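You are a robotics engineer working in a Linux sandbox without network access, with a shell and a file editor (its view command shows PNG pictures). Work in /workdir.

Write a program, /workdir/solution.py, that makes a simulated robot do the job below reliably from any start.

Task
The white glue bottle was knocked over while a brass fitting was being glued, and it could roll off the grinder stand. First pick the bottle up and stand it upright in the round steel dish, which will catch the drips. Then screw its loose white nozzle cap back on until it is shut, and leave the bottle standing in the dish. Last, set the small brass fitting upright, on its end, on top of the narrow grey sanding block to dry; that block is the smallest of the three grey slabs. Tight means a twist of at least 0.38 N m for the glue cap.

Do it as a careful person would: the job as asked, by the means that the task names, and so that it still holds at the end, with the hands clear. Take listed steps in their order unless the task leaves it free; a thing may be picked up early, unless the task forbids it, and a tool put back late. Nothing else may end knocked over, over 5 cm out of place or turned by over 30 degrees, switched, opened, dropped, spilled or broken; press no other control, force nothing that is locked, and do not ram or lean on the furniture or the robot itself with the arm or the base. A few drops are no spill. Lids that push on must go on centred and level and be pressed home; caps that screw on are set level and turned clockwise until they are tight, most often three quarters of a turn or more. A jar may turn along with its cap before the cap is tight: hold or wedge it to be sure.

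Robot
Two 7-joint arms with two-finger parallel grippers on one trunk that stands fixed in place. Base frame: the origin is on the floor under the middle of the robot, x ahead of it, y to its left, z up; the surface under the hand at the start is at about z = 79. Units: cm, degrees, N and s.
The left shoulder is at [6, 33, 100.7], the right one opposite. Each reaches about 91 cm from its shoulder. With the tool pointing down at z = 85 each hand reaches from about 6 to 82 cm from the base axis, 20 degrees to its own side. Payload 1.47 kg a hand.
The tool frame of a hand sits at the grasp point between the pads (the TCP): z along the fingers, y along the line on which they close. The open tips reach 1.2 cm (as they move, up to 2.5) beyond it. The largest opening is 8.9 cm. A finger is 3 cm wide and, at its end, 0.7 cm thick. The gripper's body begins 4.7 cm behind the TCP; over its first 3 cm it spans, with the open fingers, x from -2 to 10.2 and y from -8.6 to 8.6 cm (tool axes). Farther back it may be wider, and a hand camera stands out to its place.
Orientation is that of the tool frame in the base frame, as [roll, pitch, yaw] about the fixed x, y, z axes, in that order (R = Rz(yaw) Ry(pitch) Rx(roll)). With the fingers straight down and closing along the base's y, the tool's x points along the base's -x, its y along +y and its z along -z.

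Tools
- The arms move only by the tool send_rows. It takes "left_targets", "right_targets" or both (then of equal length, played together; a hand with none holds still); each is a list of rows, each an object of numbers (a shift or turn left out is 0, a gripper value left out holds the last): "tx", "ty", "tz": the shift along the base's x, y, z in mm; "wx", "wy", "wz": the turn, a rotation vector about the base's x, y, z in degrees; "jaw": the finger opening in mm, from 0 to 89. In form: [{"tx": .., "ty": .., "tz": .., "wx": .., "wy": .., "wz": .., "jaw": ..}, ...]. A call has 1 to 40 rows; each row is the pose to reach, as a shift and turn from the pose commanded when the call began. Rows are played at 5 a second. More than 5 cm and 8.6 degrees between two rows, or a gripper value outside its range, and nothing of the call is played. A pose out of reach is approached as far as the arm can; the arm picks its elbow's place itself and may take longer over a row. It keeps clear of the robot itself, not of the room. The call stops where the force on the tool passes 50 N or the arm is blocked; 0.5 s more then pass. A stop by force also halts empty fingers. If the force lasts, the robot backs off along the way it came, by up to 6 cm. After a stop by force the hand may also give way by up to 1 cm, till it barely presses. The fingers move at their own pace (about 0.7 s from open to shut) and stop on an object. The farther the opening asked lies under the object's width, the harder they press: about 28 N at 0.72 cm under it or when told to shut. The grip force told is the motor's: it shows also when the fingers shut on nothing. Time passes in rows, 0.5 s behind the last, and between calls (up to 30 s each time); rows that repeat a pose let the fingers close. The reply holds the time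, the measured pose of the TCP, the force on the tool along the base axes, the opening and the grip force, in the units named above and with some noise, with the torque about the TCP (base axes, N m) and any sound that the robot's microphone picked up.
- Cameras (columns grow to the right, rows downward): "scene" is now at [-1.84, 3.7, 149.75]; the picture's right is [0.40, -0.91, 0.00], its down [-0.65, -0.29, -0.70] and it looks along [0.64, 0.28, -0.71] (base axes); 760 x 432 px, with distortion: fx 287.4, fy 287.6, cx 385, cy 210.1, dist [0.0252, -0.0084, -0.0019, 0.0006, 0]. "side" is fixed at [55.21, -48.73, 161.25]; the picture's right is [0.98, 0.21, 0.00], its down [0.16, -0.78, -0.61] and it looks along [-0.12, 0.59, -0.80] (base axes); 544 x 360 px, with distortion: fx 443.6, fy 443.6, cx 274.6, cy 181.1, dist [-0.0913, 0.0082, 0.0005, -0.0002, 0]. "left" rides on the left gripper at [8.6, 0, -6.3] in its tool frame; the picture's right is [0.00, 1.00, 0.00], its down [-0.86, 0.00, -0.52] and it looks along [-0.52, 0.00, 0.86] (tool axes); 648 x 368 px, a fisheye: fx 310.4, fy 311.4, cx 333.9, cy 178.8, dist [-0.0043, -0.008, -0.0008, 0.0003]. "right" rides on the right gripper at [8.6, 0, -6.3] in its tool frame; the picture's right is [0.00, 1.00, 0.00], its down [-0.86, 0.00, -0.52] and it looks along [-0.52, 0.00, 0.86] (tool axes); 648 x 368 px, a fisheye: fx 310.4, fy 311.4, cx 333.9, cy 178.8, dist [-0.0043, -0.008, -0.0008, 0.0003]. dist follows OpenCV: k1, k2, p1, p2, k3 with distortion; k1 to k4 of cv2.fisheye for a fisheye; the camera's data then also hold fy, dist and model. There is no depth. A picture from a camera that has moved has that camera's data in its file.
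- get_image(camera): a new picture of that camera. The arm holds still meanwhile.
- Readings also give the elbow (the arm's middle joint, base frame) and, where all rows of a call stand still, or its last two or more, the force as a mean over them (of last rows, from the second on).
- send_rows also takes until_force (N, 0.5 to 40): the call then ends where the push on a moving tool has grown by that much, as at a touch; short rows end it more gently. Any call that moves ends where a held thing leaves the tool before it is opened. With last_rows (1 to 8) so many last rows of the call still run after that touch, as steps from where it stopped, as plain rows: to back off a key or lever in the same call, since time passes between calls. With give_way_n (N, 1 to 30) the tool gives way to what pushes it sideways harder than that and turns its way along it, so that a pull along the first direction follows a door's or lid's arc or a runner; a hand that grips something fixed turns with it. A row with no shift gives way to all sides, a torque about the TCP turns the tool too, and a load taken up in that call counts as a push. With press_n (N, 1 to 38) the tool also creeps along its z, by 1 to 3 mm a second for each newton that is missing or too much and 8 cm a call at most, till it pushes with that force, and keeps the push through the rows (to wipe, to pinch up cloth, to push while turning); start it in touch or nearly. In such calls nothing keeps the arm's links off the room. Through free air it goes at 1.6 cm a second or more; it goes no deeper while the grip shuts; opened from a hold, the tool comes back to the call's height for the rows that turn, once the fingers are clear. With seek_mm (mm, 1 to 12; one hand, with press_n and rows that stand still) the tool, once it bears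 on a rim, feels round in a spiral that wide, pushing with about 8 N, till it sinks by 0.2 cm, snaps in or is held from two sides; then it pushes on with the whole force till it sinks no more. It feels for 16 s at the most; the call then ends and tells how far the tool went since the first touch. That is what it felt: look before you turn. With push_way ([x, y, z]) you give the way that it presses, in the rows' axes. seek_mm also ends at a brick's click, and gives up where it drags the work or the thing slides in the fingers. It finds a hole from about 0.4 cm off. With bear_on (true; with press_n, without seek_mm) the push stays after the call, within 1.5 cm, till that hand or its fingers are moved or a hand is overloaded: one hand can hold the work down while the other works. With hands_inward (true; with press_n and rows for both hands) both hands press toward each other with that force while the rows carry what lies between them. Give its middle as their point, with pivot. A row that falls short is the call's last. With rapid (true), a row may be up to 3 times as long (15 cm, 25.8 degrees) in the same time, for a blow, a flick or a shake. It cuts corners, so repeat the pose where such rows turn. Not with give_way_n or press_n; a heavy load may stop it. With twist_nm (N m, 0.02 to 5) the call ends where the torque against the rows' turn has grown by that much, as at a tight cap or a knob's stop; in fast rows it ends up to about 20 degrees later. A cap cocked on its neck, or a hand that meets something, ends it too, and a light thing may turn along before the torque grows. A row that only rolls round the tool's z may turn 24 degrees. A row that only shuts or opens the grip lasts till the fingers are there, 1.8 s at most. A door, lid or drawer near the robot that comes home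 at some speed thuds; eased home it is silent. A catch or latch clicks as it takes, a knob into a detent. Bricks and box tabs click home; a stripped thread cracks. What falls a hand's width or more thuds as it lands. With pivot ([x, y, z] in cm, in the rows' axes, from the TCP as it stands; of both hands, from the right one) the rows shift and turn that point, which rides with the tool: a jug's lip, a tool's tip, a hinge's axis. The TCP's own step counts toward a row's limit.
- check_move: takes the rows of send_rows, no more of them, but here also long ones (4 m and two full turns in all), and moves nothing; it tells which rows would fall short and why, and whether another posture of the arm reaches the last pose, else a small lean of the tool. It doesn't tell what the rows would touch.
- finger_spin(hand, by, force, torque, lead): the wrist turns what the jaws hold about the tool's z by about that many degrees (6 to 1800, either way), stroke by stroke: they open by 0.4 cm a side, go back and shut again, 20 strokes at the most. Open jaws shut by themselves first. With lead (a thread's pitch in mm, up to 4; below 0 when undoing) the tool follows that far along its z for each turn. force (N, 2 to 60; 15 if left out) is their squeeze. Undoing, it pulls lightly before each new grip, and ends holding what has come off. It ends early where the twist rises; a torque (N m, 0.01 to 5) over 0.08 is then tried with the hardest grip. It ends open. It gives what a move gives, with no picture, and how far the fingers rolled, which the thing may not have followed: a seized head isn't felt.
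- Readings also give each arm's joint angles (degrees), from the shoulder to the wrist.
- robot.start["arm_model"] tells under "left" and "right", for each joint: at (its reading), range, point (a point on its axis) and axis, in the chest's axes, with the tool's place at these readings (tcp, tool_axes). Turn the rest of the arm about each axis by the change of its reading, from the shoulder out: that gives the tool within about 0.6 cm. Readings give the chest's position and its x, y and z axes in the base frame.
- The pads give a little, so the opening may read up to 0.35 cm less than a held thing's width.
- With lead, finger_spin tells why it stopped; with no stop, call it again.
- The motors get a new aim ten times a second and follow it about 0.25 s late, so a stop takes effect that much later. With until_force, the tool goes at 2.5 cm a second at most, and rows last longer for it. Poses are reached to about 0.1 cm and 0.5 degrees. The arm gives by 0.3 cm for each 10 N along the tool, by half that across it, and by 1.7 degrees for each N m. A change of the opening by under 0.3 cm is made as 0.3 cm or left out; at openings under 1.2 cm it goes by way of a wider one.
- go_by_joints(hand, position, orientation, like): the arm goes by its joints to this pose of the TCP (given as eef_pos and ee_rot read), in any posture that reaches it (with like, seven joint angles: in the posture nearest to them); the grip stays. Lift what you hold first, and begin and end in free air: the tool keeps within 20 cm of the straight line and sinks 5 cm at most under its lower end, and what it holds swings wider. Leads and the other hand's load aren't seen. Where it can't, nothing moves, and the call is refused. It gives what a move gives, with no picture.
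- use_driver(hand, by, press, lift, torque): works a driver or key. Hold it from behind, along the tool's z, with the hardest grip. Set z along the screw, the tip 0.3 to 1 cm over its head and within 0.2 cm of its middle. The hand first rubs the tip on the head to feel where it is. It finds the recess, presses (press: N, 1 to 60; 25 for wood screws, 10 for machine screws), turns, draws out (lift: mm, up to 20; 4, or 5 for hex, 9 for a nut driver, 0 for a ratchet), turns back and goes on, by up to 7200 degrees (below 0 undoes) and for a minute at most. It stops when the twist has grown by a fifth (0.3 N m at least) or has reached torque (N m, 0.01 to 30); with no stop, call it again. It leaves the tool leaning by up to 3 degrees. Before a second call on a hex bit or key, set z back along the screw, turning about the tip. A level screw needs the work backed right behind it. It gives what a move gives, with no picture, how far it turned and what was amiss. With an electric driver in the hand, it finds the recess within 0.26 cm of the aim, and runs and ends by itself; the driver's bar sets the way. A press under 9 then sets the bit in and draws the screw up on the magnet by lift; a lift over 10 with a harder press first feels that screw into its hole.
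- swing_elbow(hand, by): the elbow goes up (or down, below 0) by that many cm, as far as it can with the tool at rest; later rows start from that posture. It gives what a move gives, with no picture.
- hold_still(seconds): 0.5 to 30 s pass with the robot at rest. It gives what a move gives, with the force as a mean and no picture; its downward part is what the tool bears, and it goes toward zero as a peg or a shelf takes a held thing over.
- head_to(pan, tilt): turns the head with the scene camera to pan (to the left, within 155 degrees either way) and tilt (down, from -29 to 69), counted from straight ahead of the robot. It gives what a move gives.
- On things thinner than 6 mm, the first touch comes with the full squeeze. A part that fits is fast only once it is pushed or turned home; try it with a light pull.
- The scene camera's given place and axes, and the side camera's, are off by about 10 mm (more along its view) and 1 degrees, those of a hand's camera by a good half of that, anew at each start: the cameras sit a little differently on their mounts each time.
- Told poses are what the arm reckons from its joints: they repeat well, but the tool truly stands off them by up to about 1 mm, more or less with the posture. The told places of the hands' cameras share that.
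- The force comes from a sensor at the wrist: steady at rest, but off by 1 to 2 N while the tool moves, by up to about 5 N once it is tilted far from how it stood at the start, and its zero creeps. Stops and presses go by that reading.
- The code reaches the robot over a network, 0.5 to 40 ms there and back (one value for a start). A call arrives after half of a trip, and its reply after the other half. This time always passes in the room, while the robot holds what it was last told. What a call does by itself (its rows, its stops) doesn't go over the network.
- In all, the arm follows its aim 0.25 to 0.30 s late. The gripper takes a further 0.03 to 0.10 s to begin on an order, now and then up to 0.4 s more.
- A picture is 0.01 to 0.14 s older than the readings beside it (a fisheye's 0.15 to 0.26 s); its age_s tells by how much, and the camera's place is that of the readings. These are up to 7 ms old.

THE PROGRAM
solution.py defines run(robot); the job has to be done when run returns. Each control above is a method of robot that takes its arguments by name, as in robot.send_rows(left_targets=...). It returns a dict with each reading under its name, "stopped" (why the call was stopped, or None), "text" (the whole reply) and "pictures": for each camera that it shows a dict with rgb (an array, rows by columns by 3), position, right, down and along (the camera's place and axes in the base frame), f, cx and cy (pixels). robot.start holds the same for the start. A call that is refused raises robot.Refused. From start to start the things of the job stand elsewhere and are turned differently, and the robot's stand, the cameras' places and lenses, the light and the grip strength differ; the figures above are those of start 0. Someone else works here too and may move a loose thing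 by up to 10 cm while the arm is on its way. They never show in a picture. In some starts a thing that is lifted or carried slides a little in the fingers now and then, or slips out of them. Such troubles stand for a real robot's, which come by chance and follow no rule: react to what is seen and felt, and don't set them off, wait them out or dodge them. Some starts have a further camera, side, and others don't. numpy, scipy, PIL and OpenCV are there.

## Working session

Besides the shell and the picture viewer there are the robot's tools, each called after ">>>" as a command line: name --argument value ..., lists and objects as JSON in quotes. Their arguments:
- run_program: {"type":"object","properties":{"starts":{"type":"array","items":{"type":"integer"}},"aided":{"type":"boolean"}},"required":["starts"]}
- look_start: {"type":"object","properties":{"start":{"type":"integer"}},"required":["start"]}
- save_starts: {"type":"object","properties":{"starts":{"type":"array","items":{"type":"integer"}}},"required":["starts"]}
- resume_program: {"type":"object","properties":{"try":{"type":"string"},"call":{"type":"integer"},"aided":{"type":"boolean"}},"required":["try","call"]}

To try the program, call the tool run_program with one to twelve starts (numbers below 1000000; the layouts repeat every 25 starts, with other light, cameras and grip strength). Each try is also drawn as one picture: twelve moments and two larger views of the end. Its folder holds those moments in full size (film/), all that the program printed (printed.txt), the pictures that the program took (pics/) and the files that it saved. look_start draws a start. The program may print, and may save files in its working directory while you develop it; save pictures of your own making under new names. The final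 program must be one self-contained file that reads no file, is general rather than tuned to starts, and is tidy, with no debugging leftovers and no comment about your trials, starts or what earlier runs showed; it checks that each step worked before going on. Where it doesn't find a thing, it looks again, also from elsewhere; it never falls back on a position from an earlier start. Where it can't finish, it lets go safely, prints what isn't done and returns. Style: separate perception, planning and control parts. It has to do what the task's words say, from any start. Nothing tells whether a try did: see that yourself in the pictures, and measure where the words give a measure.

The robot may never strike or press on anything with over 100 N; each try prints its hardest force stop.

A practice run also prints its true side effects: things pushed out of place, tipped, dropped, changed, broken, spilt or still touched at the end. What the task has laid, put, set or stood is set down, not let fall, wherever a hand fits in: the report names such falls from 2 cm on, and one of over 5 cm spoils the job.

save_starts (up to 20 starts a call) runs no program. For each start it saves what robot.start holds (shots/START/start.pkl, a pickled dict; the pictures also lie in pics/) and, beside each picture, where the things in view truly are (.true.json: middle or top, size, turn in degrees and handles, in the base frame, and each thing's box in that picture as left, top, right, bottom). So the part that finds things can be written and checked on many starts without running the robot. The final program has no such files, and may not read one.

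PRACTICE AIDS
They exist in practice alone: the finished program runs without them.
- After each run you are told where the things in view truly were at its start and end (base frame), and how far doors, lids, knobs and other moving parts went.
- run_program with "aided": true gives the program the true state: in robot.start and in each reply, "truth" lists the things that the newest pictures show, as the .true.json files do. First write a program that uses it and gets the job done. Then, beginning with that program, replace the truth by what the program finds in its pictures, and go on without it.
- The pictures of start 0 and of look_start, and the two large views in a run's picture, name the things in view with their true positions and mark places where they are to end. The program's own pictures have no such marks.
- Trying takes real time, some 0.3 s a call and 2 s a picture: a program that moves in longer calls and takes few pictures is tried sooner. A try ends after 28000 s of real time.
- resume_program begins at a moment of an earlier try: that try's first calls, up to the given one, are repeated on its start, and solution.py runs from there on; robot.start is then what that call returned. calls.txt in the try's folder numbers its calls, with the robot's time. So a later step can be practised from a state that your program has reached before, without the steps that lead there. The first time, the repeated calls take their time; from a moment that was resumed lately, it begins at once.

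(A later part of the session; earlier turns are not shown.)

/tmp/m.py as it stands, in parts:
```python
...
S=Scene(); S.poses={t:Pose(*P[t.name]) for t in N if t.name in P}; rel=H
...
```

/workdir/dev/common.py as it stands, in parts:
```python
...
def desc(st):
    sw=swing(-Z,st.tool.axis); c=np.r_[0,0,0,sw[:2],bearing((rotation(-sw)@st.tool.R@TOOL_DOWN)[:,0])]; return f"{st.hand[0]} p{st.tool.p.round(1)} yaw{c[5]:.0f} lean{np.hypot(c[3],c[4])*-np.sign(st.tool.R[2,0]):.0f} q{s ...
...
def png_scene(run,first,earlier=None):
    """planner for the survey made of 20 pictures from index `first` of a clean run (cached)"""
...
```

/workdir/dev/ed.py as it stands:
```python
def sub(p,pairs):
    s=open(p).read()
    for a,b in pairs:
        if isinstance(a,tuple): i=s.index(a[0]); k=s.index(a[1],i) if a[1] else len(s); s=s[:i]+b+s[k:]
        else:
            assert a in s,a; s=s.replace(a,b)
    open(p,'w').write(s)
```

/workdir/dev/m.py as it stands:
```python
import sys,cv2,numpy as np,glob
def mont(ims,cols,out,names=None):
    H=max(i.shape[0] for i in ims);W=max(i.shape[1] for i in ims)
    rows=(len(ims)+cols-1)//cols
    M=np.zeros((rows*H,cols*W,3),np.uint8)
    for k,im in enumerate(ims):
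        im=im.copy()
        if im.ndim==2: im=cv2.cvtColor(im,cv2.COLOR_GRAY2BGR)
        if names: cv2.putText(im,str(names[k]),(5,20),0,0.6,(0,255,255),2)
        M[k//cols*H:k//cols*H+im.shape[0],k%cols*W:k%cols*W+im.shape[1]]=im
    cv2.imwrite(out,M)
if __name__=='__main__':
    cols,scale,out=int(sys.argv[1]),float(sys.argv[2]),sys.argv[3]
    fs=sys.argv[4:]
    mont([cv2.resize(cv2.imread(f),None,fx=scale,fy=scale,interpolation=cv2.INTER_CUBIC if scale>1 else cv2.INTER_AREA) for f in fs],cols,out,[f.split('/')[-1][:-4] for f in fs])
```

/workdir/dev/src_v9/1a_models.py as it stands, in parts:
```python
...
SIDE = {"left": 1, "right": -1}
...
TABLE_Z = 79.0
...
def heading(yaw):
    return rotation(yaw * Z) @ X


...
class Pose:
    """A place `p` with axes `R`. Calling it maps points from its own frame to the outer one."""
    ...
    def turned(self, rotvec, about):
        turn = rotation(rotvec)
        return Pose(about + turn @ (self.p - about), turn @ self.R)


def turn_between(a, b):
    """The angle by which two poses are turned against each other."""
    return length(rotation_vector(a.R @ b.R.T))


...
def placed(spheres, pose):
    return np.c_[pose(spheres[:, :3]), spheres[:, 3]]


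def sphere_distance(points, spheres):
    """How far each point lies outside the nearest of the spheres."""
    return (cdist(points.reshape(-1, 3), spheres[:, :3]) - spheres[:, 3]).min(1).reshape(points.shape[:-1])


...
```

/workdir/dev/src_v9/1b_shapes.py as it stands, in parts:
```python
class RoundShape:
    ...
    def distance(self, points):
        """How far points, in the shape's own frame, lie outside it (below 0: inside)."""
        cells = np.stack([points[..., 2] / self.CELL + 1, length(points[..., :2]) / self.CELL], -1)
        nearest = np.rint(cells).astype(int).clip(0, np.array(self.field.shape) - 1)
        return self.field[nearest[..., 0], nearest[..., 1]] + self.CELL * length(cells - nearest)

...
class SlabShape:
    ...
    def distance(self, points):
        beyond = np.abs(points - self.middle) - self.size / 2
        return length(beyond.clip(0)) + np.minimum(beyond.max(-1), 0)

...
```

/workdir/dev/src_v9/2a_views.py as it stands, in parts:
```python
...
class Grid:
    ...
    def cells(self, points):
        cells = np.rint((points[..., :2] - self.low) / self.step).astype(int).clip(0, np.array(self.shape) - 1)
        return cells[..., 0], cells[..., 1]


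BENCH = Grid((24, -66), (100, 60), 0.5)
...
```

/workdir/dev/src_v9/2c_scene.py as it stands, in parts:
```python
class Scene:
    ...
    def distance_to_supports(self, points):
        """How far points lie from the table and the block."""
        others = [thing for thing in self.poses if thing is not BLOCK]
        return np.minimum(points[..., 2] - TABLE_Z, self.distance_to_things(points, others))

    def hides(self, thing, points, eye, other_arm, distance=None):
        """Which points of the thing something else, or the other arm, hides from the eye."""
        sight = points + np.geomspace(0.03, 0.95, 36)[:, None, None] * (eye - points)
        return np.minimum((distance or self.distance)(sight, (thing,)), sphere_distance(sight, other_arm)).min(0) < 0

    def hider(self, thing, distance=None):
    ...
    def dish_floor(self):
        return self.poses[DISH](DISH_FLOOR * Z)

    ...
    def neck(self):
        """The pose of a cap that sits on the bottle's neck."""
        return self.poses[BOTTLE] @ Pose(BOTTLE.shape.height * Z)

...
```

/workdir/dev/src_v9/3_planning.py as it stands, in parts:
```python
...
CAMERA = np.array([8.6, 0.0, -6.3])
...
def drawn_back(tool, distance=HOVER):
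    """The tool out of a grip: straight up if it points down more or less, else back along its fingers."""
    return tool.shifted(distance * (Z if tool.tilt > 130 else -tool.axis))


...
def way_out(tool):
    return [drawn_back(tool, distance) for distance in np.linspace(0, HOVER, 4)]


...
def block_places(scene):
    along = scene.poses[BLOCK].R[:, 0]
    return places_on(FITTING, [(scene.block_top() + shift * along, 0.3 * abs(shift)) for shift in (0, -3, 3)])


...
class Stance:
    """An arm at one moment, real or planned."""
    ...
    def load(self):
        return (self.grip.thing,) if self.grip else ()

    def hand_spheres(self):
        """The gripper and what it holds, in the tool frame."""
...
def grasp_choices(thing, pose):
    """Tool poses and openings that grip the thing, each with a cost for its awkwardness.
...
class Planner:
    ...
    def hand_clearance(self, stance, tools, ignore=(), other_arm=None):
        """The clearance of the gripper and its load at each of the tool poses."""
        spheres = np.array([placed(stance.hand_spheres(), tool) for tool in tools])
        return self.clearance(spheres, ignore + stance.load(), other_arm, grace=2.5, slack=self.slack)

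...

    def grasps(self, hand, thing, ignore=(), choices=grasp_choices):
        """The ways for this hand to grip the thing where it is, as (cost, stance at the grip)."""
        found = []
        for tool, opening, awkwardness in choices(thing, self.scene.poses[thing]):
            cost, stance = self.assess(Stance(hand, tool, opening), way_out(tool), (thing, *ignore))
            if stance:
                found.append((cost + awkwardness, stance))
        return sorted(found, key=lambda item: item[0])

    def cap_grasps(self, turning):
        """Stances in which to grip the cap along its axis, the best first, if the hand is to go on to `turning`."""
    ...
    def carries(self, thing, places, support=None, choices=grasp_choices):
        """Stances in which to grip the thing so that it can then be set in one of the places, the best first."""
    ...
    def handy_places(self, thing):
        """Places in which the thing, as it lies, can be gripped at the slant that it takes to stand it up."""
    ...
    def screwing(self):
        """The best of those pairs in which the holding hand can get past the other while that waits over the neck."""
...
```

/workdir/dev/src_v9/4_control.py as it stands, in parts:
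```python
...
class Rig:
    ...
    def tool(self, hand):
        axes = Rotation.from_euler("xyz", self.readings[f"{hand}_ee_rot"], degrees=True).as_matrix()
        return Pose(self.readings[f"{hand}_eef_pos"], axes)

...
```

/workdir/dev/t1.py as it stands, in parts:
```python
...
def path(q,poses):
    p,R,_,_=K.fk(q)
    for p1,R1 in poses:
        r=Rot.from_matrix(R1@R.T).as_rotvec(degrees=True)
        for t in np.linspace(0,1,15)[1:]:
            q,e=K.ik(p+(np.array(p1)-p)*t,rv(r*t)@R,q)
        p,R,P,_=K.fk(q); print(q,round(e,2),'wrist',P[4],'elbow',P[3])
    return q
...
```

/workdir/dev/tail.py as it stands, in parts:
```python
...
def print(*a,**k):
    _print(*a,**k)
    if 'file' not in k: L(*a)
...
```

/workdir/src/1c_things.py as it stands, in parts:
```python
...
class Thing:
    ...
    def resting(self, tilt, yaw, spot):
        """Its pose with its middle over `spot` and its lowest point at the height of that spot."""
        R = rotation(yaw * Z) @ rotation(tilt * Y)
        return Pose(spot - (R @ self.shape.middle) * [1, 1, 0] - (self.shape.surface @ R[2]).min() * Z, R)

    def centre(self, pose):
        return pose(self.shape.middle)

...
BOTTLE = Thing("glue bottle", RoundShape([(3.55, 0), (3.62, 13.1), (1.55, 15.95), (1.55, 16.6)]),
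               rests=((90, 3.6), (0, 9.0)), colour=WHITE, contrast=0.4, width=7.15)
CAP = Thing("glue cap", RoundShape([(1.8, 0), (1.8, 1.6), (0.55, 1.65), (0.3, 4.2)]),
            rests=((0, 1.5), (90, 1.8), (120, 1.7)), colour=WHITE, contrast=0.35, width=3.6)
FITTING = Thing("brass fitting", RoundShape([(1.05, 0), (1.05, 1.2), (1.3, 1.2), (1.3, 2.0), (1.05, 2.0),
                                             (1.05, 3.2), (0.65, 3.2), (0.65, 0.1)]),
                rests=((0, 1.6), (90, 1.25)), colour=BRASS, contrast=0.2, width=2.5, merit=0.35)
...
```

```bash
cd /workdir && cat > /tmp/b1.py <<'EOF'
exec(open('/workdir/dev/common.py').read())
run='053_start679821'
fs=[f for f in sorted(glob.glob(f'/workdir/runs/{run}/pics/*.png')) if '/000' not in f]
first=[i for i,f in enumerate(fs) if '249_left' in f][0]
pl0=png_scene(run,0); pl=png_scene(run,first,pl0.scene.poses); S=pl.scene
for t,p in S.poses.items(): print(t.name,t.centre(p),p.axis)
far=np.array([[0,0,0,1.]])
def hid(st):
    surf=S.poses[FITTING](FITTING.shape.surface)
    return [round(float(S.hides(FITTING,surf,tool(CAMERA),far).mean()),2) for tool in (st.tool,drawn_back(st.tool))]
def cam(st):
    sp=placed(st.hand_spheres(),st.tool); body=sp[st.hand_spheres()[:,3]>1]
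    return round(float((S.distance_to_supports(body[:,:3])-body[:,3]).min()),2)
for flip in (0,1):
    if flip: S.poses[FITTING]=S.poses[FITTING].turned(180*Z,FITTING.centre(S.poses[FITTING]))
    print('axis',S.poses[FITTING].axis)
    t=time.time(); C=pl.carries(FITTING,block_places(S)); print(len(C),time.time()-t)
    for st in C[:14]: print('  ',desc(st),hid(st),cam(st))
EOF
python3 /tmp/b1.py
cd /workdir && python3 dev/m.py 4 0.5 dev/o.png $(for n in 328_left 332_left 336_left 353_right 357_right 376_left 380_left 399_right 403_right 420_left 424_left 432_left 442_left 446_left 450_left 461_left; do echo runs/053_start679821/pics/$n.png; done)
```

```text
glue bottle [ 49.51 -11.87  88.78] [0. 0. 1.]
glue cap [ 49.53 -11.85  99.13] [0. 0. 1.]
brass fitting [59.61 -4.91 80.3 ] [-0.21  0.98  0.  ]
steel dish [ 49.83 -11.89  81.07] [0. 0. 1.]
sanding block [73.    1.54 83.58] [0. 0. 1.]
axis [-0.21  0.98  0.  ]
0 0.026238203048706055
axis [ 0.21 -0.98  0.  ]
0 0.023501873016357422
```

View /workdir/dev/o.png

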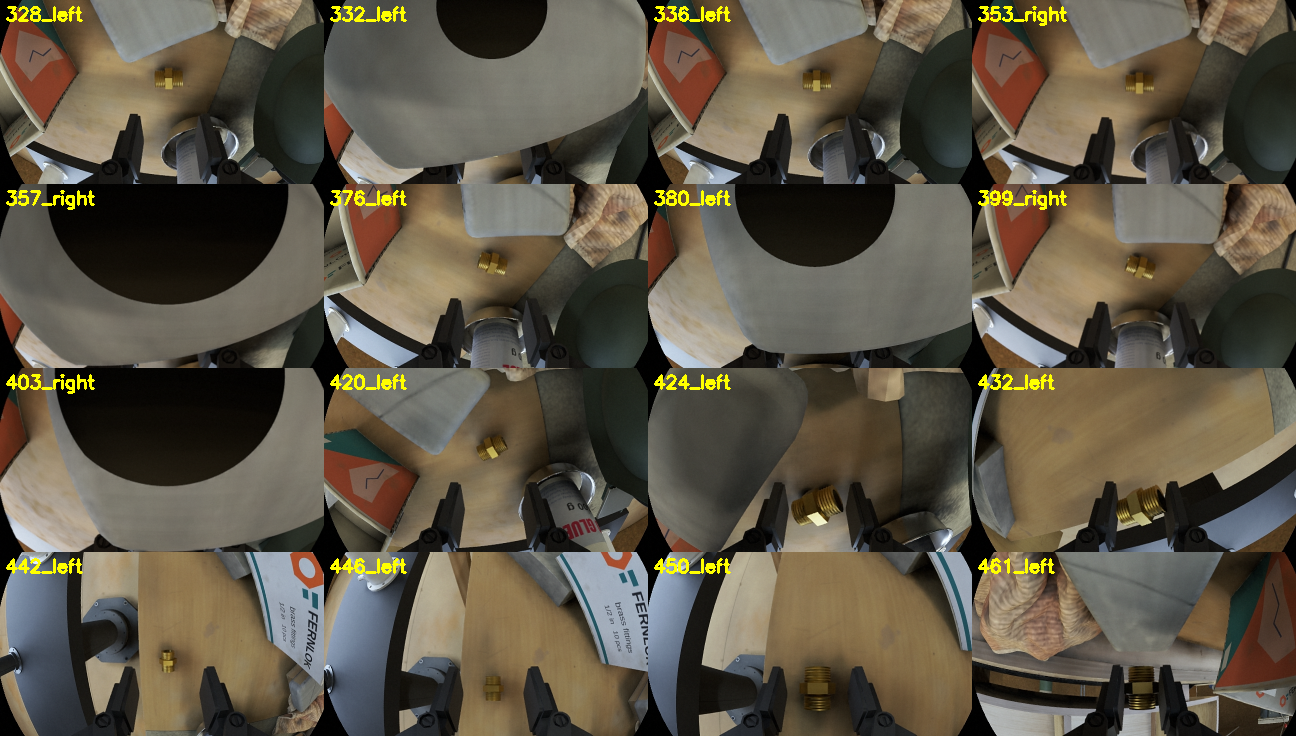

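```bash
cd /workdir && cat > /tmp/b1.py <<'EOF'
exec(open('/workdir/dev/common.py').read())
run='053_start679821'
fs=[f for f in sorted(glob.glob(f'/workdir/runs/{run}/pics/*.png')) if '/000' not in f]
first=[i for i,f in enumerate(fs) if '249_left' in f][0]
pl0=png_scene(run,0); pl=png_scene(run,first,pl0.scene.poses); S=pl.scene
far=np.array([[0,0,0,1.]])
def hid(st):
    surf=S.poses[FITTING](FITTING.shape.surface)
    return [round(float(S.hides(FITTING,surf,tool(CAMERA),far).mean()),2) for tool in (st.tool,drawn_back(st.tool))]
def cam(st):
    sp=placed(st.hand_spheres(),st.tool); body=sp[st.hand_spheres()[:,3]>1]
    return round(float((S.distance_to_supports(body[:,:3])-body[:,3]).min()),2)
print(len(FITTING.shape.surface),len(CAP.shape.surface))
t=time.time(); places=pl.handy_places(FITTING); C=pl.carries(FITTING,places,choices=rough_grasp_choices); print(len(C),time.time()-t)
for st in C[:30]: print('  ',desc(st),hid(st),cam(st))
print('nominal')
for r in ('057_start713309','057_start825342','057_start937461','057_start159233'):
    pl=png_scene(r,0); S=pl.scene
    S.poses[BOTTLE]=Pose(S.dish_floor()); S.poses[CAP]=S.neck()
    for st in pl.carries(FITTING,block_places(S))[:4]: print('  ',r,desc(st),hid(st),cam(st))
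EOF
python3 /tmp/b1.py
```

```text
108 60
122 13.56390929222107
   l p[59.6 -4.9 81.6] yaw-168 lean-0 q[31 46  6 75 -5 59 50] [0.84, 0.0] 0.53
   r p[59.6 -4.9 81.6] yaw-168 lean-0 q[25 35  3 93 -2 52 17] [0.84, 0.0] 0.53
   l p[59.6 -4.9 81.6] yaw-178 lean-0 q[31 46  6 75 -5 59 40] [0.55, 0.0] 0.53
   r p[59.6 -4.9 81.6] yaw-178 lean-0 q[25 35  3 93 -2 52 27] [0.55, 0.0] 0.53
   r p[59.6 -4.9 82.3] yaw-168 lean-0 q[25 35  3 93 -2 52 17] [0.51, 0.0] 1.17
   l p[59.6 -4.9 82.3] yaw-168 lean-0 q[31 46  6 75 -5 60 50] [0.51, 0.0] 1.17
   l p[59.6 -4.9 81.6] yaw-158 lean-0 q[31 46  6 75 -5 59 60] [0.98, 0.0] 0.53
   r p[59.6 -4.9 81.6] yaw-158 lean-0 q[25 35  3 93 -2 52  7] [0.98, 0.0] 0.53
   l p[59.6 -4.9 81.6] yaw172 lean-0 q[31 46  6 75 -5 59 30] [0.01, 0.0] 0.53
   l p[59.6 -4.9 81.6] yaw-148 lean-0 q[31 46  6 75 -5 59 70] [1.0, 0.0] 0.53
   r p[59.6 -4.9 82.3] yaw-178 lean-0 q[25 35  3 93 -2 52 27] [0.12, 0.0] 1.17
   l p[59.6 -4.9 81.6] yaw-8 lean-0 q[  31   46    6   75   -5   59 -150] [0.0, 0.0] 0.73
   l p[59.5 -4.9 81.9] yaw-8 lean12 q[  32   38    6   91  -14   41 -142] [0.0, 0.0] 1.61
   l p[59.6 -4.9 82.3] yaw-178 lean-0 q[31 46  6 75 -5 60 40] [0.12, 0.0] 1.17
   l p[59.6 -4.9 81.6] yaw-18 lean-0 q[  31   46    6   75   -5   59 -160] [0.0, 0.0] -0.02
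   r p[59.6 -4.9 81.6] yaw172 lean-0 q[25 35  3 93 -2 52 37] [0.01, 0.0] 0.53
   r p[59.6 -4.9 81.6] yaw-148 lean-0 q[25 35  3 93 -2 52 -3] [1.0, 0.0] 0.53
   l p[59.6 -4.9 81.6] yaw162 lean-0 q[31 46  6 75 -5 59 20] [0.0, 0.0] -0.02
   r p[59.6 -4.9 82.3] yaw-158 lean-0 q[25 35  3 93 -2 52  7] [0.72, 0.0] 1.17
   r p[59.6 -4.9 81.6] yaw-8 lean-0 q[  25   36    3   93   -2   52 -143] [0.0, 0.0] 0.73
   l p[59.6 -4.9 82.3] yaw-158 lean-0 q[31 46  6 75 -5 60 60] [0.72, 0.0] 1.17
   r p[59.6 -4.9 81.6] yaw-18 lean-0 q[  25   36    3   93   -2   52 -133] [0.0, 0.0] -0.02
   r p[59.6 -4.9 81.6] yaw162 lean-0 q[25 35  3 93 -2 52 47] [0.0, 0.0] -0.02
   r p[59.6 -4.9 82.3] yaw172 lean-0 q[25 35  3 93 -2 52 37] [0.0, 0.0] 0.8
   r p[59.6 -4.9 82.3] yaw-148 lean-0 q[25 35  3 93 -2 52 -3] [0.77, 0.0] 1.17
   l p[59.6 -4.9 82.3] yaw172 lean-0 q[31 46  6 75 -5 60 30] [0.0, 0.0] 0.8
   l p[59.6 -4.9 82.3] yaw-148 lean-0 q[31 46  6 75 -5 60 70] [0.77, 0.0] 1.17
   l p[59.4 -4.9 82.5] yaw-8 lean12 q[  32   38    6   91  -14   41 -142] [0.0, 0.0] 1.67
   l p[59.6 -4.9 82.3] yaw-8 lean-0 q[  31   45    6   75   -5   60 -150] [0.0, 0.0] 0.8
   l p[59.5 -4.9 81.9] yaw-18 lean12 q[  32   38    6   93  -11   39 -154] [0.0, 0.0] 0.91
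nominal
   057_start713309 l p[44.9 10.8 81.9] yaw45 lean15 q[ 25   9   9 134 -27  37 -79] [0.0, 0.0] 4.39
   057_start713309 l p[44.9 10.8 81.9] yaw30 lean15 q[ 24   7   9 138 -29  32 -93] [0.0, 0.0] 4.39
   057_start713309 l p[44.8 10.7 82. ] yaw45 lean25 q[ 25  10  14 134 -43  42 -63] [0.0, 0.0] 3.03
   057_start713309 l p[44.7 10.7 82. ] yaw30 lean25 q[ 22   7  15 139 -49  33 -73] [0.0, 0.0] 3.03
   057_start825342 r p[49.8  6.1 82. ] yaw150 lean-25 q[ 38  31  12 103 -42  50 108] [0.0, 0.0] 4.29
   057_start825342 l p[49.9  6.  81.9] yaw-15 lean15 q[  28   14    4  131  -15   21 -150] [0.0, 0.0] 4.39
   057_start825342 l p[49.8  6.  82. ] yaw-15 lean25 q[  30   13   -1  136  -42    8 -126] [0.0, 0.0] 3.04
   057_start825342 l p[49.9  5.9 81.9] yaw45 lean15 q[ 29  20   8 119 -27  42 -79] [0.0, 0.0] 4.39
   057_start937461 r p[54.8  5.9 82. ] yaw15 lean25 q[  37   29    2  111  -34   20 -126] [0.0, 0.0] 3.04
   057_start937461 r p[54.8  5.9 82. ] yaw30 lean25 q[  35   28    3  114  -19   13 -155] [0.0, 0.0] 3.04
   057_start937461 r p[54.8  6.  82. ] yaw0 lean25 q[  37   30    5  107  -40   29 -106] [0.0, 0.0] 3.04
   057_start937461 l p[54.9  5.8 82. ] yaw45 lean25 q[ 30  26   7 110 -39  47 -70] [0.0, 0.0] 3.04
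   057_start159233 l p[44.8  0.8 82. ] yaw30 lean25 q[ 31  18  17 124 -46  43 -68] [0.0, 0.0] 3.04
   057_start159233 l p[44.9  0.9 81.9] yaw30 lean15 q[ 32  17  13 123 -29  39 -84] [0.0, 0.0] 4.39
   057_start159233 l p[44.9  0.9 81.9] yaw45 lean15 q[ 32  19  13 119 -28  45 -70] [0.0, 0.0] 4.39
   057_start159233 l p[44.7  0.9 82. ] yaw15 lean25 q[ 30  15  15 129 -50  34 -79] [0.0, 0.0] 3.04
```

```bash
cd /workdir && cat > /tmp/e1.py <<'EOF'
exec(open('dev/ed.py').read())
sub('src/2c_scene.py',[('''    def hides(self, thing, points, eye, other_arm, distance=None):
        """Which points of the thing something else, or the other arm, hides from the eye."""
        sight = points + np.geomspace(0.03, 0.95, 36)[:, None, None] * (eye - points)
        return np.minimum((distance or self.distance)(sight, (thing,)), sphere_distance(sight, other_arm)).min(0) < 0
''','''    def hides(self, thing, points, eye, other_arm=None, distance=None):
        """Which points of the thing something else, or the other arm, hides from the eye."""
        sight = points + np.geomspace(0.03, 0.95, 36)[:, None, None] * (eye - points)
        gaps = (distance or self.distance)(sight, (thing,))
        if other_arm is not None:
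            gaps = np.minimum(gaps, sphere_distance(sight, other_arm))
        return gaps.min(0) < 0
''')])
sub('src/3_planning.py',[('''    def grasps(self, hand, thing, ignore=(), choices=grasp_choices):
''','''    def poor_view(self, thing, tool):
        """The cost of a grip in which a small thing is hidden from the hand's camera, or that comes near a support."""
        if thing is BOTTLE:
            return 0.0
        eye, surface = tool(CAMERA), self.scene.poses[thing](thing.shape.surface)
        return 8 * self.scene.hides(thing, surface, eye).mean() + max(0, 5 - self.scene.distance_to_supports(eye))

    def grasps(self, hand, thing, ignore=(), choices=grasp_choices):
'''),('''                found.append((cost + awkwardness, stance))
        return sorted(found, key=lambda item: item[0])

    def cap_grasps''','''                found.append((cost + awkwardness + self.poor_view(thing, tool), stance))
        return sorted(found, key=lambda item: item[0])

    def cap_grasps''')])
EOF
python3 /tmp/e1.py && diff -r dev/src_v9 src | head -50; python3 /tmp/b1.py | head -14; cat /tmp/mk.py; cat dev/tail.py | head -70; ls dev/cache_*_0.pkl | wc -l
```

```text
diff -r dev/src_v9/2c_scene.py src/2c_scene.py
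38c38
<     def hides(self, thing, points, eye, other_arm, distance=None):
---
>     def hides(self, thing, points, eye, other_arm=None, distance=None):
41c41,44
<         return np.minimum((distance or self.distance)(sight, (thing,)), sphere_distance(sight, other_arm)).min(0) < 0
---
>         gaps = (distance or self.distance)(sight, (thing,))
>         if other_arm is not None:
>             gaps = np.minimum(gaps, sphere_distance(sight, other_arm))
>         return gaps.min(0) < 0
diff -r dev/src_v9/3_planning.py src/3_planning.py
329a330,336
>     def poor_view(self, thing, tool):
>         """The cost of a grip in which a small thing is hidden from the hand's camera, or that comes near a support."""
>         if thing is BOTTLE:
>             return 0.0
>         eye, surface = tool(CAMERA), self.scene.poses[thing](thing.shape.surface)
>         return 8 * self.scene.hides(thing, surface, eye).mean() + max(0, 5 - self.scene.distance_to_supports(eye))
> 
336c343
<                 found.append((cost + awkwardness, stance))
---
>                 found.append((cost + awkwardness + self.poor_view(thing, tool), stance))
108 60
122 11.59464716911316
   l p[59.6 -4.9 81.6] yaw-8 lean-0 q[  31   46    6   75   -5   59 -150] [0.0, 0.0] 0.73
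   l p[59.5 -4.9 81.9] yaw-8 lean12 q[  32   38    6   91  -14   41 -142] [0.0, 0.0] 1.61
   l p[59.6 -4.9 81.6] yaw-18 lean-0 q[  31   46    6   75   -5   59 -160] [0.0, 0.0] -0.02
   r p[59.6 -4.9 81.6] yaw-8 lean-0 q[  25   36    3   93   -2   52 -143] [0.0, 0.0] 0.73
   r p[59.6 -4.9 81.6] yaw-18 lean-0 q[  25   36    3   93   -2   52 -133] [0.0, 0.0] -0.02
   l p[59.4 -4.9 82.5] yaw-8 lean12 q[  32   38    6   91  -14   41 -142] [0.0, 0.0] 1.67
   l p[59.6 -4.9 82.3] yaw-8 lean-0 q[  31   45    6   75   -5   60 -150] [0.0, 0.0] 0.8
   l p[59.5 -4.9 81.9] yaw-18 lean12 q[  32   38    6   93  -11   39 -154] [0.0, 0.0] 0.91
   l p[59.6 -4.9 82.3] yaw-18 lean-0 q[  31   45    6   75   -5   60 -160] [0.0, 0.0] 0.17
   r p[59.6 -4.9 82.3] yaw-8 lean-0 q[  25   35    3   93   -2   52 -143] [0.0, 0.0] 0.8
   r p[59.6 -4.9 82.3] yaw-18 lean-0 q[  25   35    3   93   -2   52 -133] [0.0, 0.0] 0.17
   r p[59.5 -4.7 82.5] yaw-48 lean12 q[ 28  33   4  96 -18  50 -89] [0.0, 0.0] -0.41
exec(open('/workdir/dev/common.py').read())
def make(run,call,fit):
    pl=png_scene(run,0); S=pl.scene; M=pickle.load(open(f'/workdir/dev/cache_{run}_0.pkl','rb'))[0]
    S.poses[BOTTLE]=Pose(S.dish_floor()); S.poses[CAP]=S.neck(); S.poses[FITTING]=Pose([*fit,79])
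    st=pickle.load(open('/workdir/shots/2/start.pkl','rb')); st={k:v for k,v in st.items() if k!='pictures'}
    pickle.dump(dict(mounts=M,poses={k.name:(p.p,p.R) for k,p in S.poses.items()},relief=S.relief,table=S.table,tight=True,readings=st),open(f'/workdir/runs/{run}/state{call:03d}.pkl','wb'))
make('045_start617342',206,[58.7,3.0])


# ---- dev hooks ----
import pickle as _pk, time as _tm, traceback as _tb
np.set_printoptions(precision=2, suppress=True, linewidth=200)
_N={BOTTLE:'wood glue bottle',CAP:'glue cap',FITTING:'brass fitting',DISH:'steel parts dish',BLOCK:'grey sanding block'}
_J=[None]; _log=open('log.txt','w'); _n=[0]
def L(*a): print(f"{_J[0].rig.readings['t']:.0f}s c{_n[0]}",*a,file=_log,flush=True)
def _truth(th):
    for t in _J[0].rig.readings.get('truth') or []:
        if t['name']==_N[th]: return t
def _err(th,pose):
    t=_truth(th)
    if not t: return f"at {th.centre(pose)} tilt {pose.tilt:.0f}"
    return f"err {th.centre(pose)-t['centre']} tilt {pose.tilt:.1f}/{t['tilt']} true {t['centre']}"
def _wrap(cls,name,after):
    f=getattr(cls,name)
    def g(*a,**k):
        t=_tm.time(); r=f(*a,**k); after(r,_tm.time()-t,*a,**k); return r
    setattr(cls,name,g)
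def _call(r,dt,rig,control,**k):
    _n[0]+=1
    if r: L('stop',r[:13],r[r.find(':')+2:][:28],[ (h,rig.readings[h+'_eef_pos'],rig.readings[h+'_ft_force']) for h in SIDE if h+'_targets' in k])
_wrap(Rig,'call',_call)
_merits=[]
_bo=best_of
def best_of(s,least=0.5):
    s=list(s); _merits[:]=sorted([round(float(x.merit),2) for x in s])[::-1][:3]; return _bo(s,least)
def _c(t):
    sw=swing(-Z,t.axis); return f"{t.p.round(1)} yaw{bearing((rotation(-sw)@t.R@TOOL_DOWN)[:,0]):.0f} lean{length(sw)*-np.sign(t.R[2,0]):.0f}"
def _look(v,dt,job,hand):
    r=job.rig.readings; v.truth=r.get('truth'); st={k:x for k,x in r.items() if k not in('pictures','text')}
    _pk.dump((hand,r['pictures'][hand],st,job.mounts.get(hand),v.other_arm,{t.name:(p.p,p.R) for t,p in job.scene.poses.items()}),open(f'v{_n[0]:03d}.pkl','wb'))
_wrap(Job,'look',_look)
def _sv(r,dt,s,v):
    L(f'survey {dt:.0f}s',*[f"{t.name[-4:]} {t.centre(p).round(1)} {p.tilt:.0f}" for t,p in s.poses.items()])
    T={x['name']:x for w in v for x in getattr(w,'truth',None) or []}
    for t in _N:
        x=T.get(_N[t]); p=s.poses.get(t)
        if x and (not p or length(t.centre(p)-x['centre'])>0.6): L('MISSED',t.name,x['centre'],x['tilt'])
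    _pk.dump(({k.name:(p.p,p.R) for k,p in s.poses.items()},s.relief),open('scene.pkl','wb'))
    _pk.dump((_J[0].mounts,{k.name:(p.p,p.R) for k,p in s.poses.items()},s.relief),open(f'scene{_n[0]:03d}.pkl','wb'))
_wrap(Scene,'survey',_sv)
_wrap(Scene,'find_again',lambda r,dt,s,th,v:L('find',th.name,v.hand,r,_merits,_err(th,s.poses[th])))
def _mg(r,dt,j,h,v):
    g=j.rig.grips[h]; L('grip',g.thing.name,_merits,g.pose.p,g.pose.axis,j.rig.opening(h),j.rig.readings[h+'_finger_force'],_err(g.thing,j.rig.tool(h)@g.pose))
_wrap(Job,'measure_grip',_mg)
def _tr(r,dt,j,g):
    q=j.rig.stance(g.hand).joints
    if not r or np.abs(q-g.joints).max()>6 or j.scene.poses and np.abs(g.joints-REST_JOINTS).max()>1 and j.rig.opening(g.hand)>1:
        L(f'travel {g.hand} {_c(g.tool)} {dt:.0f}s',r,q.round().astype(int),'off',round(np.abs(q-g.joints).max()))
_wrap(Job,'travel',_tr)
_rc=Rig.call
def _call2(rig,control,**k):
    try: return _rc(rig,control,**k)
    except Setback as e: L(e); raise
Rig.call=_call2
_wrap(Scene,'is_still_there',lambda r,dt,s,th,v:L('still',th.name,r,_merits,_err(th,s.poses[th])))
def _state(j):
    _pk.dump(dict(mounts=j.mounts,poses={k.name:(p.p,p.R) for k,p in j.scene.poses.items()},relief=j.scene.relief,table=j.scene.table,tight=j.cap_is_tight,
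                  readings={k:x for k,x in j.rig.readings.items() if k!='pictures'}),open(f'state{_n[0]:03d}.pkl','wb'))
def _step(name):
    f=getattr(Job,name)
    def g(j):
        _state(j); L('STEP',name)
        for th in dict(stand_bottle=(BOTTLE,DISH),close_bottle=(CAP,),stand_fitting=(FITTING,BLOCK))[name]: _fool(j,th)
        return f(j)
    setattr(Job,name,g)
for _x in ('stand_bottle','close_bottle','stand_fitting'): _step(_x)
def _aim(r,dt,j,h,first):
9
```

```bash
cd /workdir && cat > /tmp/b2.py <<'EOF'
exec(open('/workdir/dev/common.py').read())
runs=[os.path.basename(f)[6:-6] for f in sorted(glob.glob('/workdir/dev/cache_*_0.pkl'))]
new=Planner.poor_view; rng=np.random.default_rng(int(sys.argv[1])); part=int(sys.argv[1])
def both(f):
    out=[]
    for pv in (lambda *a:0.0,new):
        Planner.poor_view=pv; C=f(); out.append(C[0] if C else None)
    return out
def hid(S,th,st): return round(float(S.hides(th,S.poses[th](th.shape.surface),st.tool(CAMERA)).mean()),2)
def report(tag,S,th,a,b):
    if a is None: print(tag,'no grip',b is None); return
    same=a.hand==b.hand and turn_between(a.tool,b.tool)<0.1
    print(tag,'same' if same else f'CHANGED {desc(a)[:40]} h{hid(S,th,a)} -> {desc(b)[:40]} h{hid(S,th,b)}',flush=True)
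for r in runs[part::3]:
    pl=png_scene(r,0); S=pl.scene; S.poses[BOTTLE]=Pose(S.dish_floor())
    turning,_=pl.screwing()
    report(r+' cap',S,CAP,*both(lambda:pl.cap_grasps(turning)))
    S.poses[CAP]=S.neck(); home=S.poses[FITTING].p
    report(r+' fit',S,FITTING,*both(lambda:pl.carries(FITTING,block_places(S))))
    n=0
    while n<4:
        spot=np.r_[home[:2]+rng.uniform(4,14)*heading(rng.uniform(0,360))[:2],TABLE_Z]; tilt=90*(n%2)
        if S.distance(spot[None]+1.5*Z,(FITTING,))[0]<2 or not S.table[BENCH.cells(spot)]: continue
        n+=1; S.poses[FITTING]=FITTING.resting(tilt,rng.uniform(0,360),spot)
        report(f'   moved {(spot-home)[:2].round()} {tilt}',S,FITTING,*both(lambda:pl.carries(FITTING,block_places(S))))
EOF
nproc; for k in 0 1 2; do OMP_NUM_THREADS=1 timeout 550 python3 /tmp/b2.py $k > /tmp/b2_$k.txt 2>&1 & done; wait; cat /tmp/b2_?.txt
```

```text
2
031_start633327 cap same
031_start633327 fit same
   moved [-6. -9.] 0 same
   moved [ -5. -13.] 90 same
   moved [-1. -5.] 0 same
   moved [-6. -6.] 90 no grip True
045_start834409 cap same
045_start834409 fit same
   moved [ 3. -3.] 0 same
   moved [ 5. -4.] 90 no grip True
   moved [-9. -9.] 0 same
   moved [ 4. -4.] 90 no grip True
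057_start713309 cap same
057_start713309 fit same
   moved [-3. -5.] 0 same
   moved [-3. -5.] 90 no grip True
   moved [-8. -9.] 0 same
   moved [-3. -5.] 90 same
045_start617342 cap same
045_start617342 fit same
   moved [ 5. -2.] 0 no grip True
   moved [-9. -8.] 90 no grip True
   moved [ 9. -5.] 0 no grip True
   moved [-10. -10.] 90 same
053_start679821 cap no grip True
053_start679821 fit same
   moved [ 5. -3.] 0 same
   moved [ 4. -5.] 90 no grip True
   moved [-8. -9.] 0 same
   moved [ 2. -8.] 90 no grip True
057_start825342 cap same
057_start825342 fit same
   moved [-9. -5.] 0 same
   moved [-9. -4.] 90 no grip True
   moved [-11.  -7.] 0 same
   moved [-9. -5.] 90 no grip True
045_start729861 cap same
045_start729861 fit same
   moved [-4. -6.] 0 same
   moved [ 7. -6.] 90 no grip True
   moved [ 5. -4.] 0 same
   moved [ -8. -10.] 90 same
057_start159233 cap no grip True
057_start159233 fit same
   moved [-8. -5.] 0 same
   moved [ 7. -5.] 90 no grip True
   moved [ 2. -4.] 0 same
   moved [-7. -7.] 90 same
057_start937461 cap same
057_start937461 fit same
   moved [-4. -7.] 0 same
   moved [-5. -5.] 90 same
   moved [-11.  -8.] 0 same
   moved [-4. -5.] 90 same
```

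```bash
cd /workdir && sed -n 70,140p dev/tail.py; grep -n get_image runs/053_start679821/calls.txt | sed -n 32,62p | tr '\n' ';'
```

```text
def _aim(r,dt,j,h,first):
    t=_truth(BOTTLE); L('aim',_merits,(r@j.rig.grips[h].pose).p,t and t['centre'])
_wrap(Job,'aim_cap',_aim)
_wrap(Job,'thread_holds',lambda r,dt,j,h,f:L('holds',r,f,j.rig.readings.get(h+'_mean force')))
_wrap(Job,'grip_cap_anew',lambda r,dt,j,h,f:L('regrip',j.rig.tool(h).p,j.rig.readings[h+'_ft_force'],j.rig.opening(h)))
_tw=[]
_wrap(Rig,'twist',lambda r,dt,rig,h:_tw.append(r))
_wrap(Job,'screw_home',lambda r,dt,*a:L('twists',np.array(_tw[-14:])))
_print=print
def print(*a,**k):
    _print(*a,**k)
    if 'file' not in k: L(*a)
import os as _os
def _want(kind,th):
    """DROP holds words like 3:drop:cap or 4:fool:dish (start number first)"""
    w=f"{_os.getcwd().split('start')[-1]}:{kind}:{th.name.split()[-1]}"
    if w in DROP: DROP.remove(w); return True
def _fool(j,th):
    if not _want('fool',th): return
    S=j.scene; d=np.random.default_rng(int(_os.getcwd().split('start')[-1])); P=S.poses[th]
    for k in range(500):
        Q=P.turned(d.uniform(-25,25)*Z,th.centre(P)).shifted(d.uniform(7-k/80,10)*heading(d.uniform(0,360)))
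        if S.distance(Q(th.shape.surface)+[0,0,0.1],(th,)).min()>1.5*(th is not BLOCK)-9*(th is BLOCK) and th.centre(Q)[0]>39: break
    S.poses[th]=Q; L('FOOLED',th.name,th.centre(P),th.centre(Q))
_pu=Job.pick_up
def _pick(j,th,plan):
    h=_pu(j,th,plan)
    if _want('drop',th):
        pass; t=j.rig.tool(h); d=np.random.default_rng(int(1000*abs(t.p[0])))
        up=t.shifted(-3*X if th is FITTING else (X+7*Y-Z)*(th is CAP)); j.rig.slide_to(h,up); st=j.rig.stance(h)
        for k in range(200):
            goal=up.turned((d.uniform(62,80)-k/6)*heading(d.uniform(0,360))*(th is not BOTTLE),up.p); tools=straight(up,goal); oa=j.other_arm(h)
            end,cl=j.planner.trace(st,tools,oa)
            if end and min(cl.min(),j.planner.hand_clearance(st,tools,(),oa).min())>2: break
        j.rig.follow(h,tools)
        for jaw in (th.width+1.5,th.width-1.15): j.rig.call('send_rows',**{h+'_targets':[{'jaw':10*jaw}]})
        L('DROPPED',th.name); j.rig.check_grips()
    return h
Job.pick_up=_pick
for _x in ('move_on_table',): _wrap(Job,_x,lambda r,dt,j,th,*a,_x=_x:L('AFTER',_x,th.name,_err(th,j.scene.poses[th])))
_wrap(Planner,'dish_shift',lambda r,dt,p,th:L(f'dish_shift {dt:.0f}s',r))
_sd=Job.slide_dish
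def _slide(j,spot):
    L('slide to',spot)
    try: _sd(j,spot)
    finally: L('slid',_err(DISH,j.scene.poses[DISH]),_err(BOTTLE,j.scene.poses[BOTTLE]))
Job.slide_dish=_slide
_wrap(Planner,'carries',lambda r,dt,p,th,*a,**k:L(f'carries {dt:.0f}s',th.name,getattr(k.get('choices'),'__name__',''),p.slack,len(r),r and _c(r[0].tool)))
def run(robot):
    t=_tm.time(); Job.ATTEMPTS=ATTEMPTS
    if RESUME:
        st=_pk.load(open(f'/workdir/runs/{RESUME[0]}/state{int(RESUME[1]):03d}.pkl','rb')); _n[0]=int(RESUME[1])
        class R:
            start={**st['readings'],**robot.start}
            start.update({k:st['readings'][k] for k in('arm_model',)})
            def __getattr__(s,k): return getattr(robot,k)
        j=_J[0]=Job(R()); j.mounts=st['mounts']; j.cap_is_tight=st['tight']; j.scene.table=st.get('table',j.scene.table)
        j.scene.set_relief(st['relief']+0.3); j.scene.poses={t:Pose(*st['poses'][t.name]) for t in _N if t.name in st['poses']}
        def once(shift): del j.survey
        j.survey=once; j.clear_the_bench=lambda:None
    else: _J[0]=Job(robot)
    try: _J[0].run()
    except Exception: L(_tb.format_exc()); raise
    L('end, real',round(_tm.time()-t))
185:185 287.5 s get_image;187:187 288.6 s get_image;199:199 309.4 s get_image;203:203 315.8 s get_image;216:216 337.4 s get_image;219:219 339.4 s get_image;222:222 341.5 s get_image;225:225 344.3 s get_image;228:228 346.6 s get_image;231:231 349.4 s get_image;234:234 351.4 s get_image;237:237 353.4 s get_image;240:240 357.4 s get_image;244:244 362.0 s get_image;252:252 372.0 s get_image;255:255 374.7 s get_image;258:258 376.7 s get_image;261:261 378.6 s get_image;264:264 380.9 s get_image;267:267 383.7 s get_image;270:270 385.6 s get_image;273:273 387.5 s get_image;276:276 391.5 s get_image;280:280 396.1 s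 get_image;291:291 441.7 s get_image;295:295 448.9 s get_image;298:298 452.6 s get_image;314:314 482.9 s get_image;318:318 489.8 s get_image;321:321 493.4 s get_image;336:336 524.6 s get_image;
```

```bash
cd /workdir && cat > /tmp/b3.py <<'EOF'
exec(open('/workdir/dev/common.py').read())
for r in ('057_start159233','053_start679821'):
    pl=png_scene(r,0); S=pl.scene
    print(r,{t.name:(t.centre(p).round(1).tolist(),round(p.tilt)) for t,p in S.poses.items()})
    for off in ((0,0),(0.3,0),(0.6,0),(-0.6,0)):
        S.poses[BOTTLE]=Pose(S.dish_floor()+[*off,0])
        turning,_=pl.screwing()
        P=S.poses[CAP]; cl=[(round(float(pl.hand_clearance(Stance('left',t,o),way_out(t),(CAP,)).min()),2)) for t,o,c in grasp_choices(CAP,P)][:24]
        print(off,desc(turning),len(pl.cap_grasps(turning)),[len(pl.grasps(h,CAP)) for h in SIDE],max(cl))
EOF
python3 /tmp/b3.py; python3 dev/m.py 3 0.66 dev/o.png $(ls runs/057_start159233/pics/1[0-7]*.png | head -12)
```

```text
057_start159233 {'glue bottle': ([34.4, 5.1, 82.6], 90), 'glue cap': ([34.9, -15.0, 81.1], 0), 'brass fitting': ([45.0, 1.0, 80.6], 0), 'steel dish': ([44.7, -15.4, 81.1], 0), 'sanding block': ([67.8, -3.4, 83.7], 0)}
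(0, 0) r p[ 44.7 -15.4  99.8] yaw-60 lean-0 q[ 24 -10   1 113   0  77 -96] 0 [37, 30] 0.08
(0.3, 0) r p[ 45.  -15.4  99.8] yaw-30 lean-0 q[  24  -10    1  113    0   77 -126] 0 [38, 31] 0.08
(0.6, 0) r p[ 45.3 -15.4  99.8] yaw-30 lean-0 q[  24   -9    0  112    0   77 -126] 0 [38, 31] 0.08
(-0.6, 0) r p[ 44.1 -15.4  99.8] yaw-60 lean-0 q[ 24 -12   1 114   0  77 -95] 0 [35, 28] 0.08
053_start679821 {'glue bottle': ([39.4, 10.1, 82.6], 90), 'glue cap': ([40.1, -10.0, 81.1], 0), 'brass fitting': ([50.1, 6.0, 80.6], 0), 'steel dish': ([49.8, -11.9, 81.1], 0), 'sanding block': ([72.9, 1.6, 83.7], 0)}
(0, 0) r p[ 49.8 -11.9  99.8] yaw-60 lean-0 q[ 24   1   2 100   0  78 -94] 0 [39, 37] 0.1
(0.3, 0) r p[ 50.1 -11.9  99.8] yaw-30 lean-0 q[  24    2    2  100    0   78 -124] 0 [40, 38] 0.1
(0.6, 0) r p[ 50.4 -11.9  99.8] yaw-45 lean-0 q[  24    2    2   99    0   78 -110] 0 [41, 39] 0.1
(-0.6, 0) r p[ 49.2 -11.9  99.8] yaw-60 lean-0 q[ 24   0   2 102   0  78 -94] 0 [37, 35] 0.1
```

View /workdir/dev/o.png

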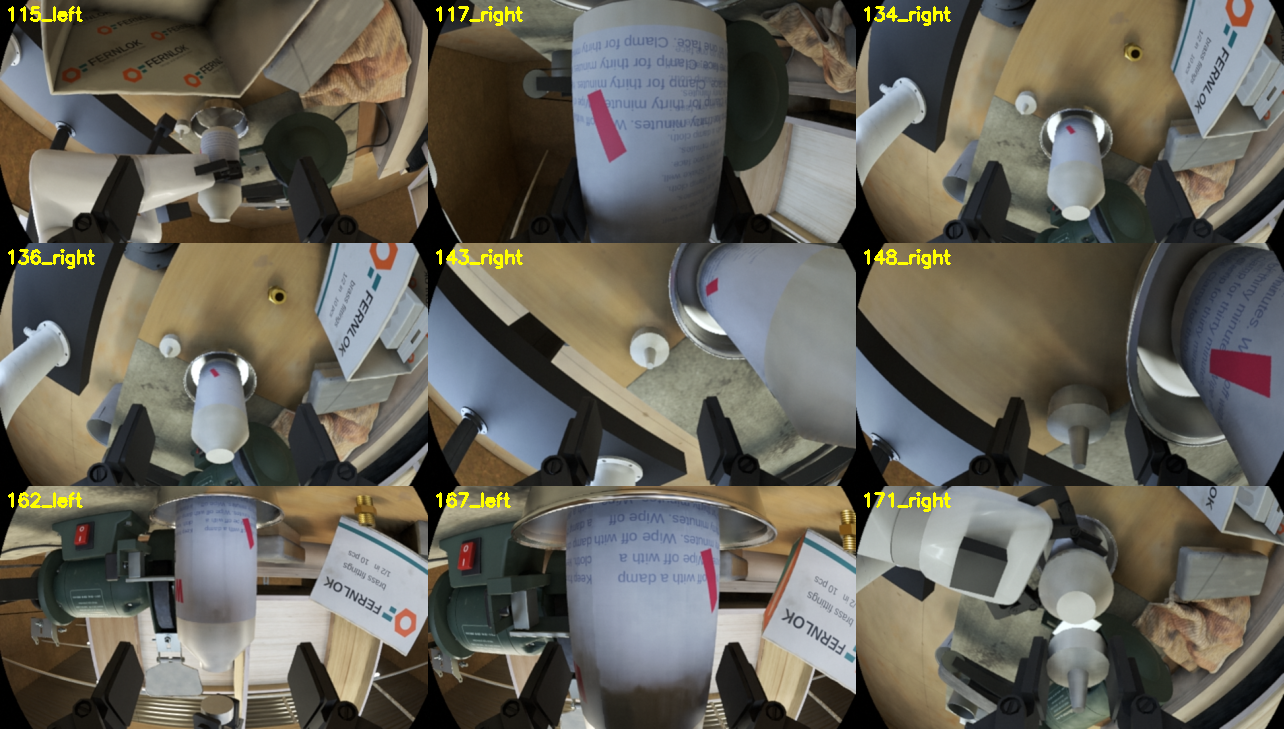

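```bash
cd /workdir && for d in runs/0[2-5]*_start*; do s=${d##*start}; m=$((s%25)); n=$(ls $d/pics/*.png 2>/dev/null | wc -l); c=$(wc -l < $d/calls.txt); echo "$m ${d#runs/} pics=$n calls=$c $(grep -c setback $d/printed.txt)"; done | sort -n | awk '$1==8||$1==21||$1==2'; grep -l "AFTER move_on_table glue cap" runs/*/log.txt | head; grep -h "AFTER move_on_table glue cap" runs/*/log.txt | head
```

```text
2 024_start127 pics=41 calls=219 0
2 031_start633327 pics=161 calls=629 7
2 033_start633327 pics=7 calls=279 1
2 034_start2 pics=54 calls=238 1
2 035_start2 pics=44 calls=241 0
2 036_start120002 pics=41 calls=222 0
2 051_start633327 pics=42 calls=227 0
8 024_start233 pics=41 calls=214 0
8 031_start744408 pics=47 calls=255 0
8 039_start79208 pics=41 calls=217 0
8 044_start112233 pics=44 calls=228 0
8 048_start265358 pics=43 calls=224 0
8 052_start286208 pics=41 calls=215 0
8 057_start159233 pics=41 calls=213 0
21 029_start86021 pics=44 calls=242 0
21 038_start24721 pics=41 calls=215 0
21 053_start679821 pics=79 calls=429 1
runs/023_start10/log.txt
runs/023_start7/log.txt
runs/034_start2/log.txt
runs/034_start9/log.txt
394s c257 AFTER move_on_table glue cap err [ 0.12  0.03 -0.  ] tilt 0.0/0 true [43.8, -6.0, 81.1]
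360s c236 AFTER move_on_table glue cap err [-0.07 -0.02 -0.  ] tilt 0.0/0 true [39.1, 8.6, 81.1]
358s c235 AFTER move_on_table glue cap err [ 0.08  0.03 -0.  ] tilt 0.0/0 true [43.8, -10.8, 81.1]
289s c187 AFTER move_on_table glue cap err [ 0.02  0.16 -0.  ] tilt 0.0/0 true [34.0, -6.1, 81.1]
```

```bash
cd /workdir && python3 dev/m.py 4 0.5 dev/o.png $(ls runs/031_start744408/pics/*.png | grep -v /000 | sed -n 25,36p); cat > /tmp/mk2.py <<'EOF'
exec(open('/workdir/dev/common.py').read())
run,call='053_start679821',280
fs=[f for f in sorted(glob.glob(f'/workdir/runs/{run}/pics/*.png')) if '/000' not in f]
first=[i for i,f in enumerate(fs) if '249_left' in f][0]
pl=png_scene(run,first); S=pl.scene; M=pickle.load(open(f'/workdir/dev/cache_{run}_0.pkl','rb'))[0]
st=pickle.load(open('/workdir/shots/21/start.pkl','rb')); st={k:v for k,v in st.items() if k!='pictures'}
pickle.dump(dict(mounts=M,poses={k.name:(p.p,p.R) for k,p in S.poses.items()},relief=S.relief,table=S.table,tight=True,readings=st),open(f'/workdir/runs/{run}/state279.pkl','wb'))
EOF
python3 /tmp/mk2.py; sed -n 277,282p runs/053_start679821/calls.txt
```

```text
277 393.3 s go_by_joints
278 395.1 s go_by_joints
279 396.1 s hold_still
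280 396.1 s get_image
281 428.4 s go_by_joints
282 430.7 s go_by_joints
```

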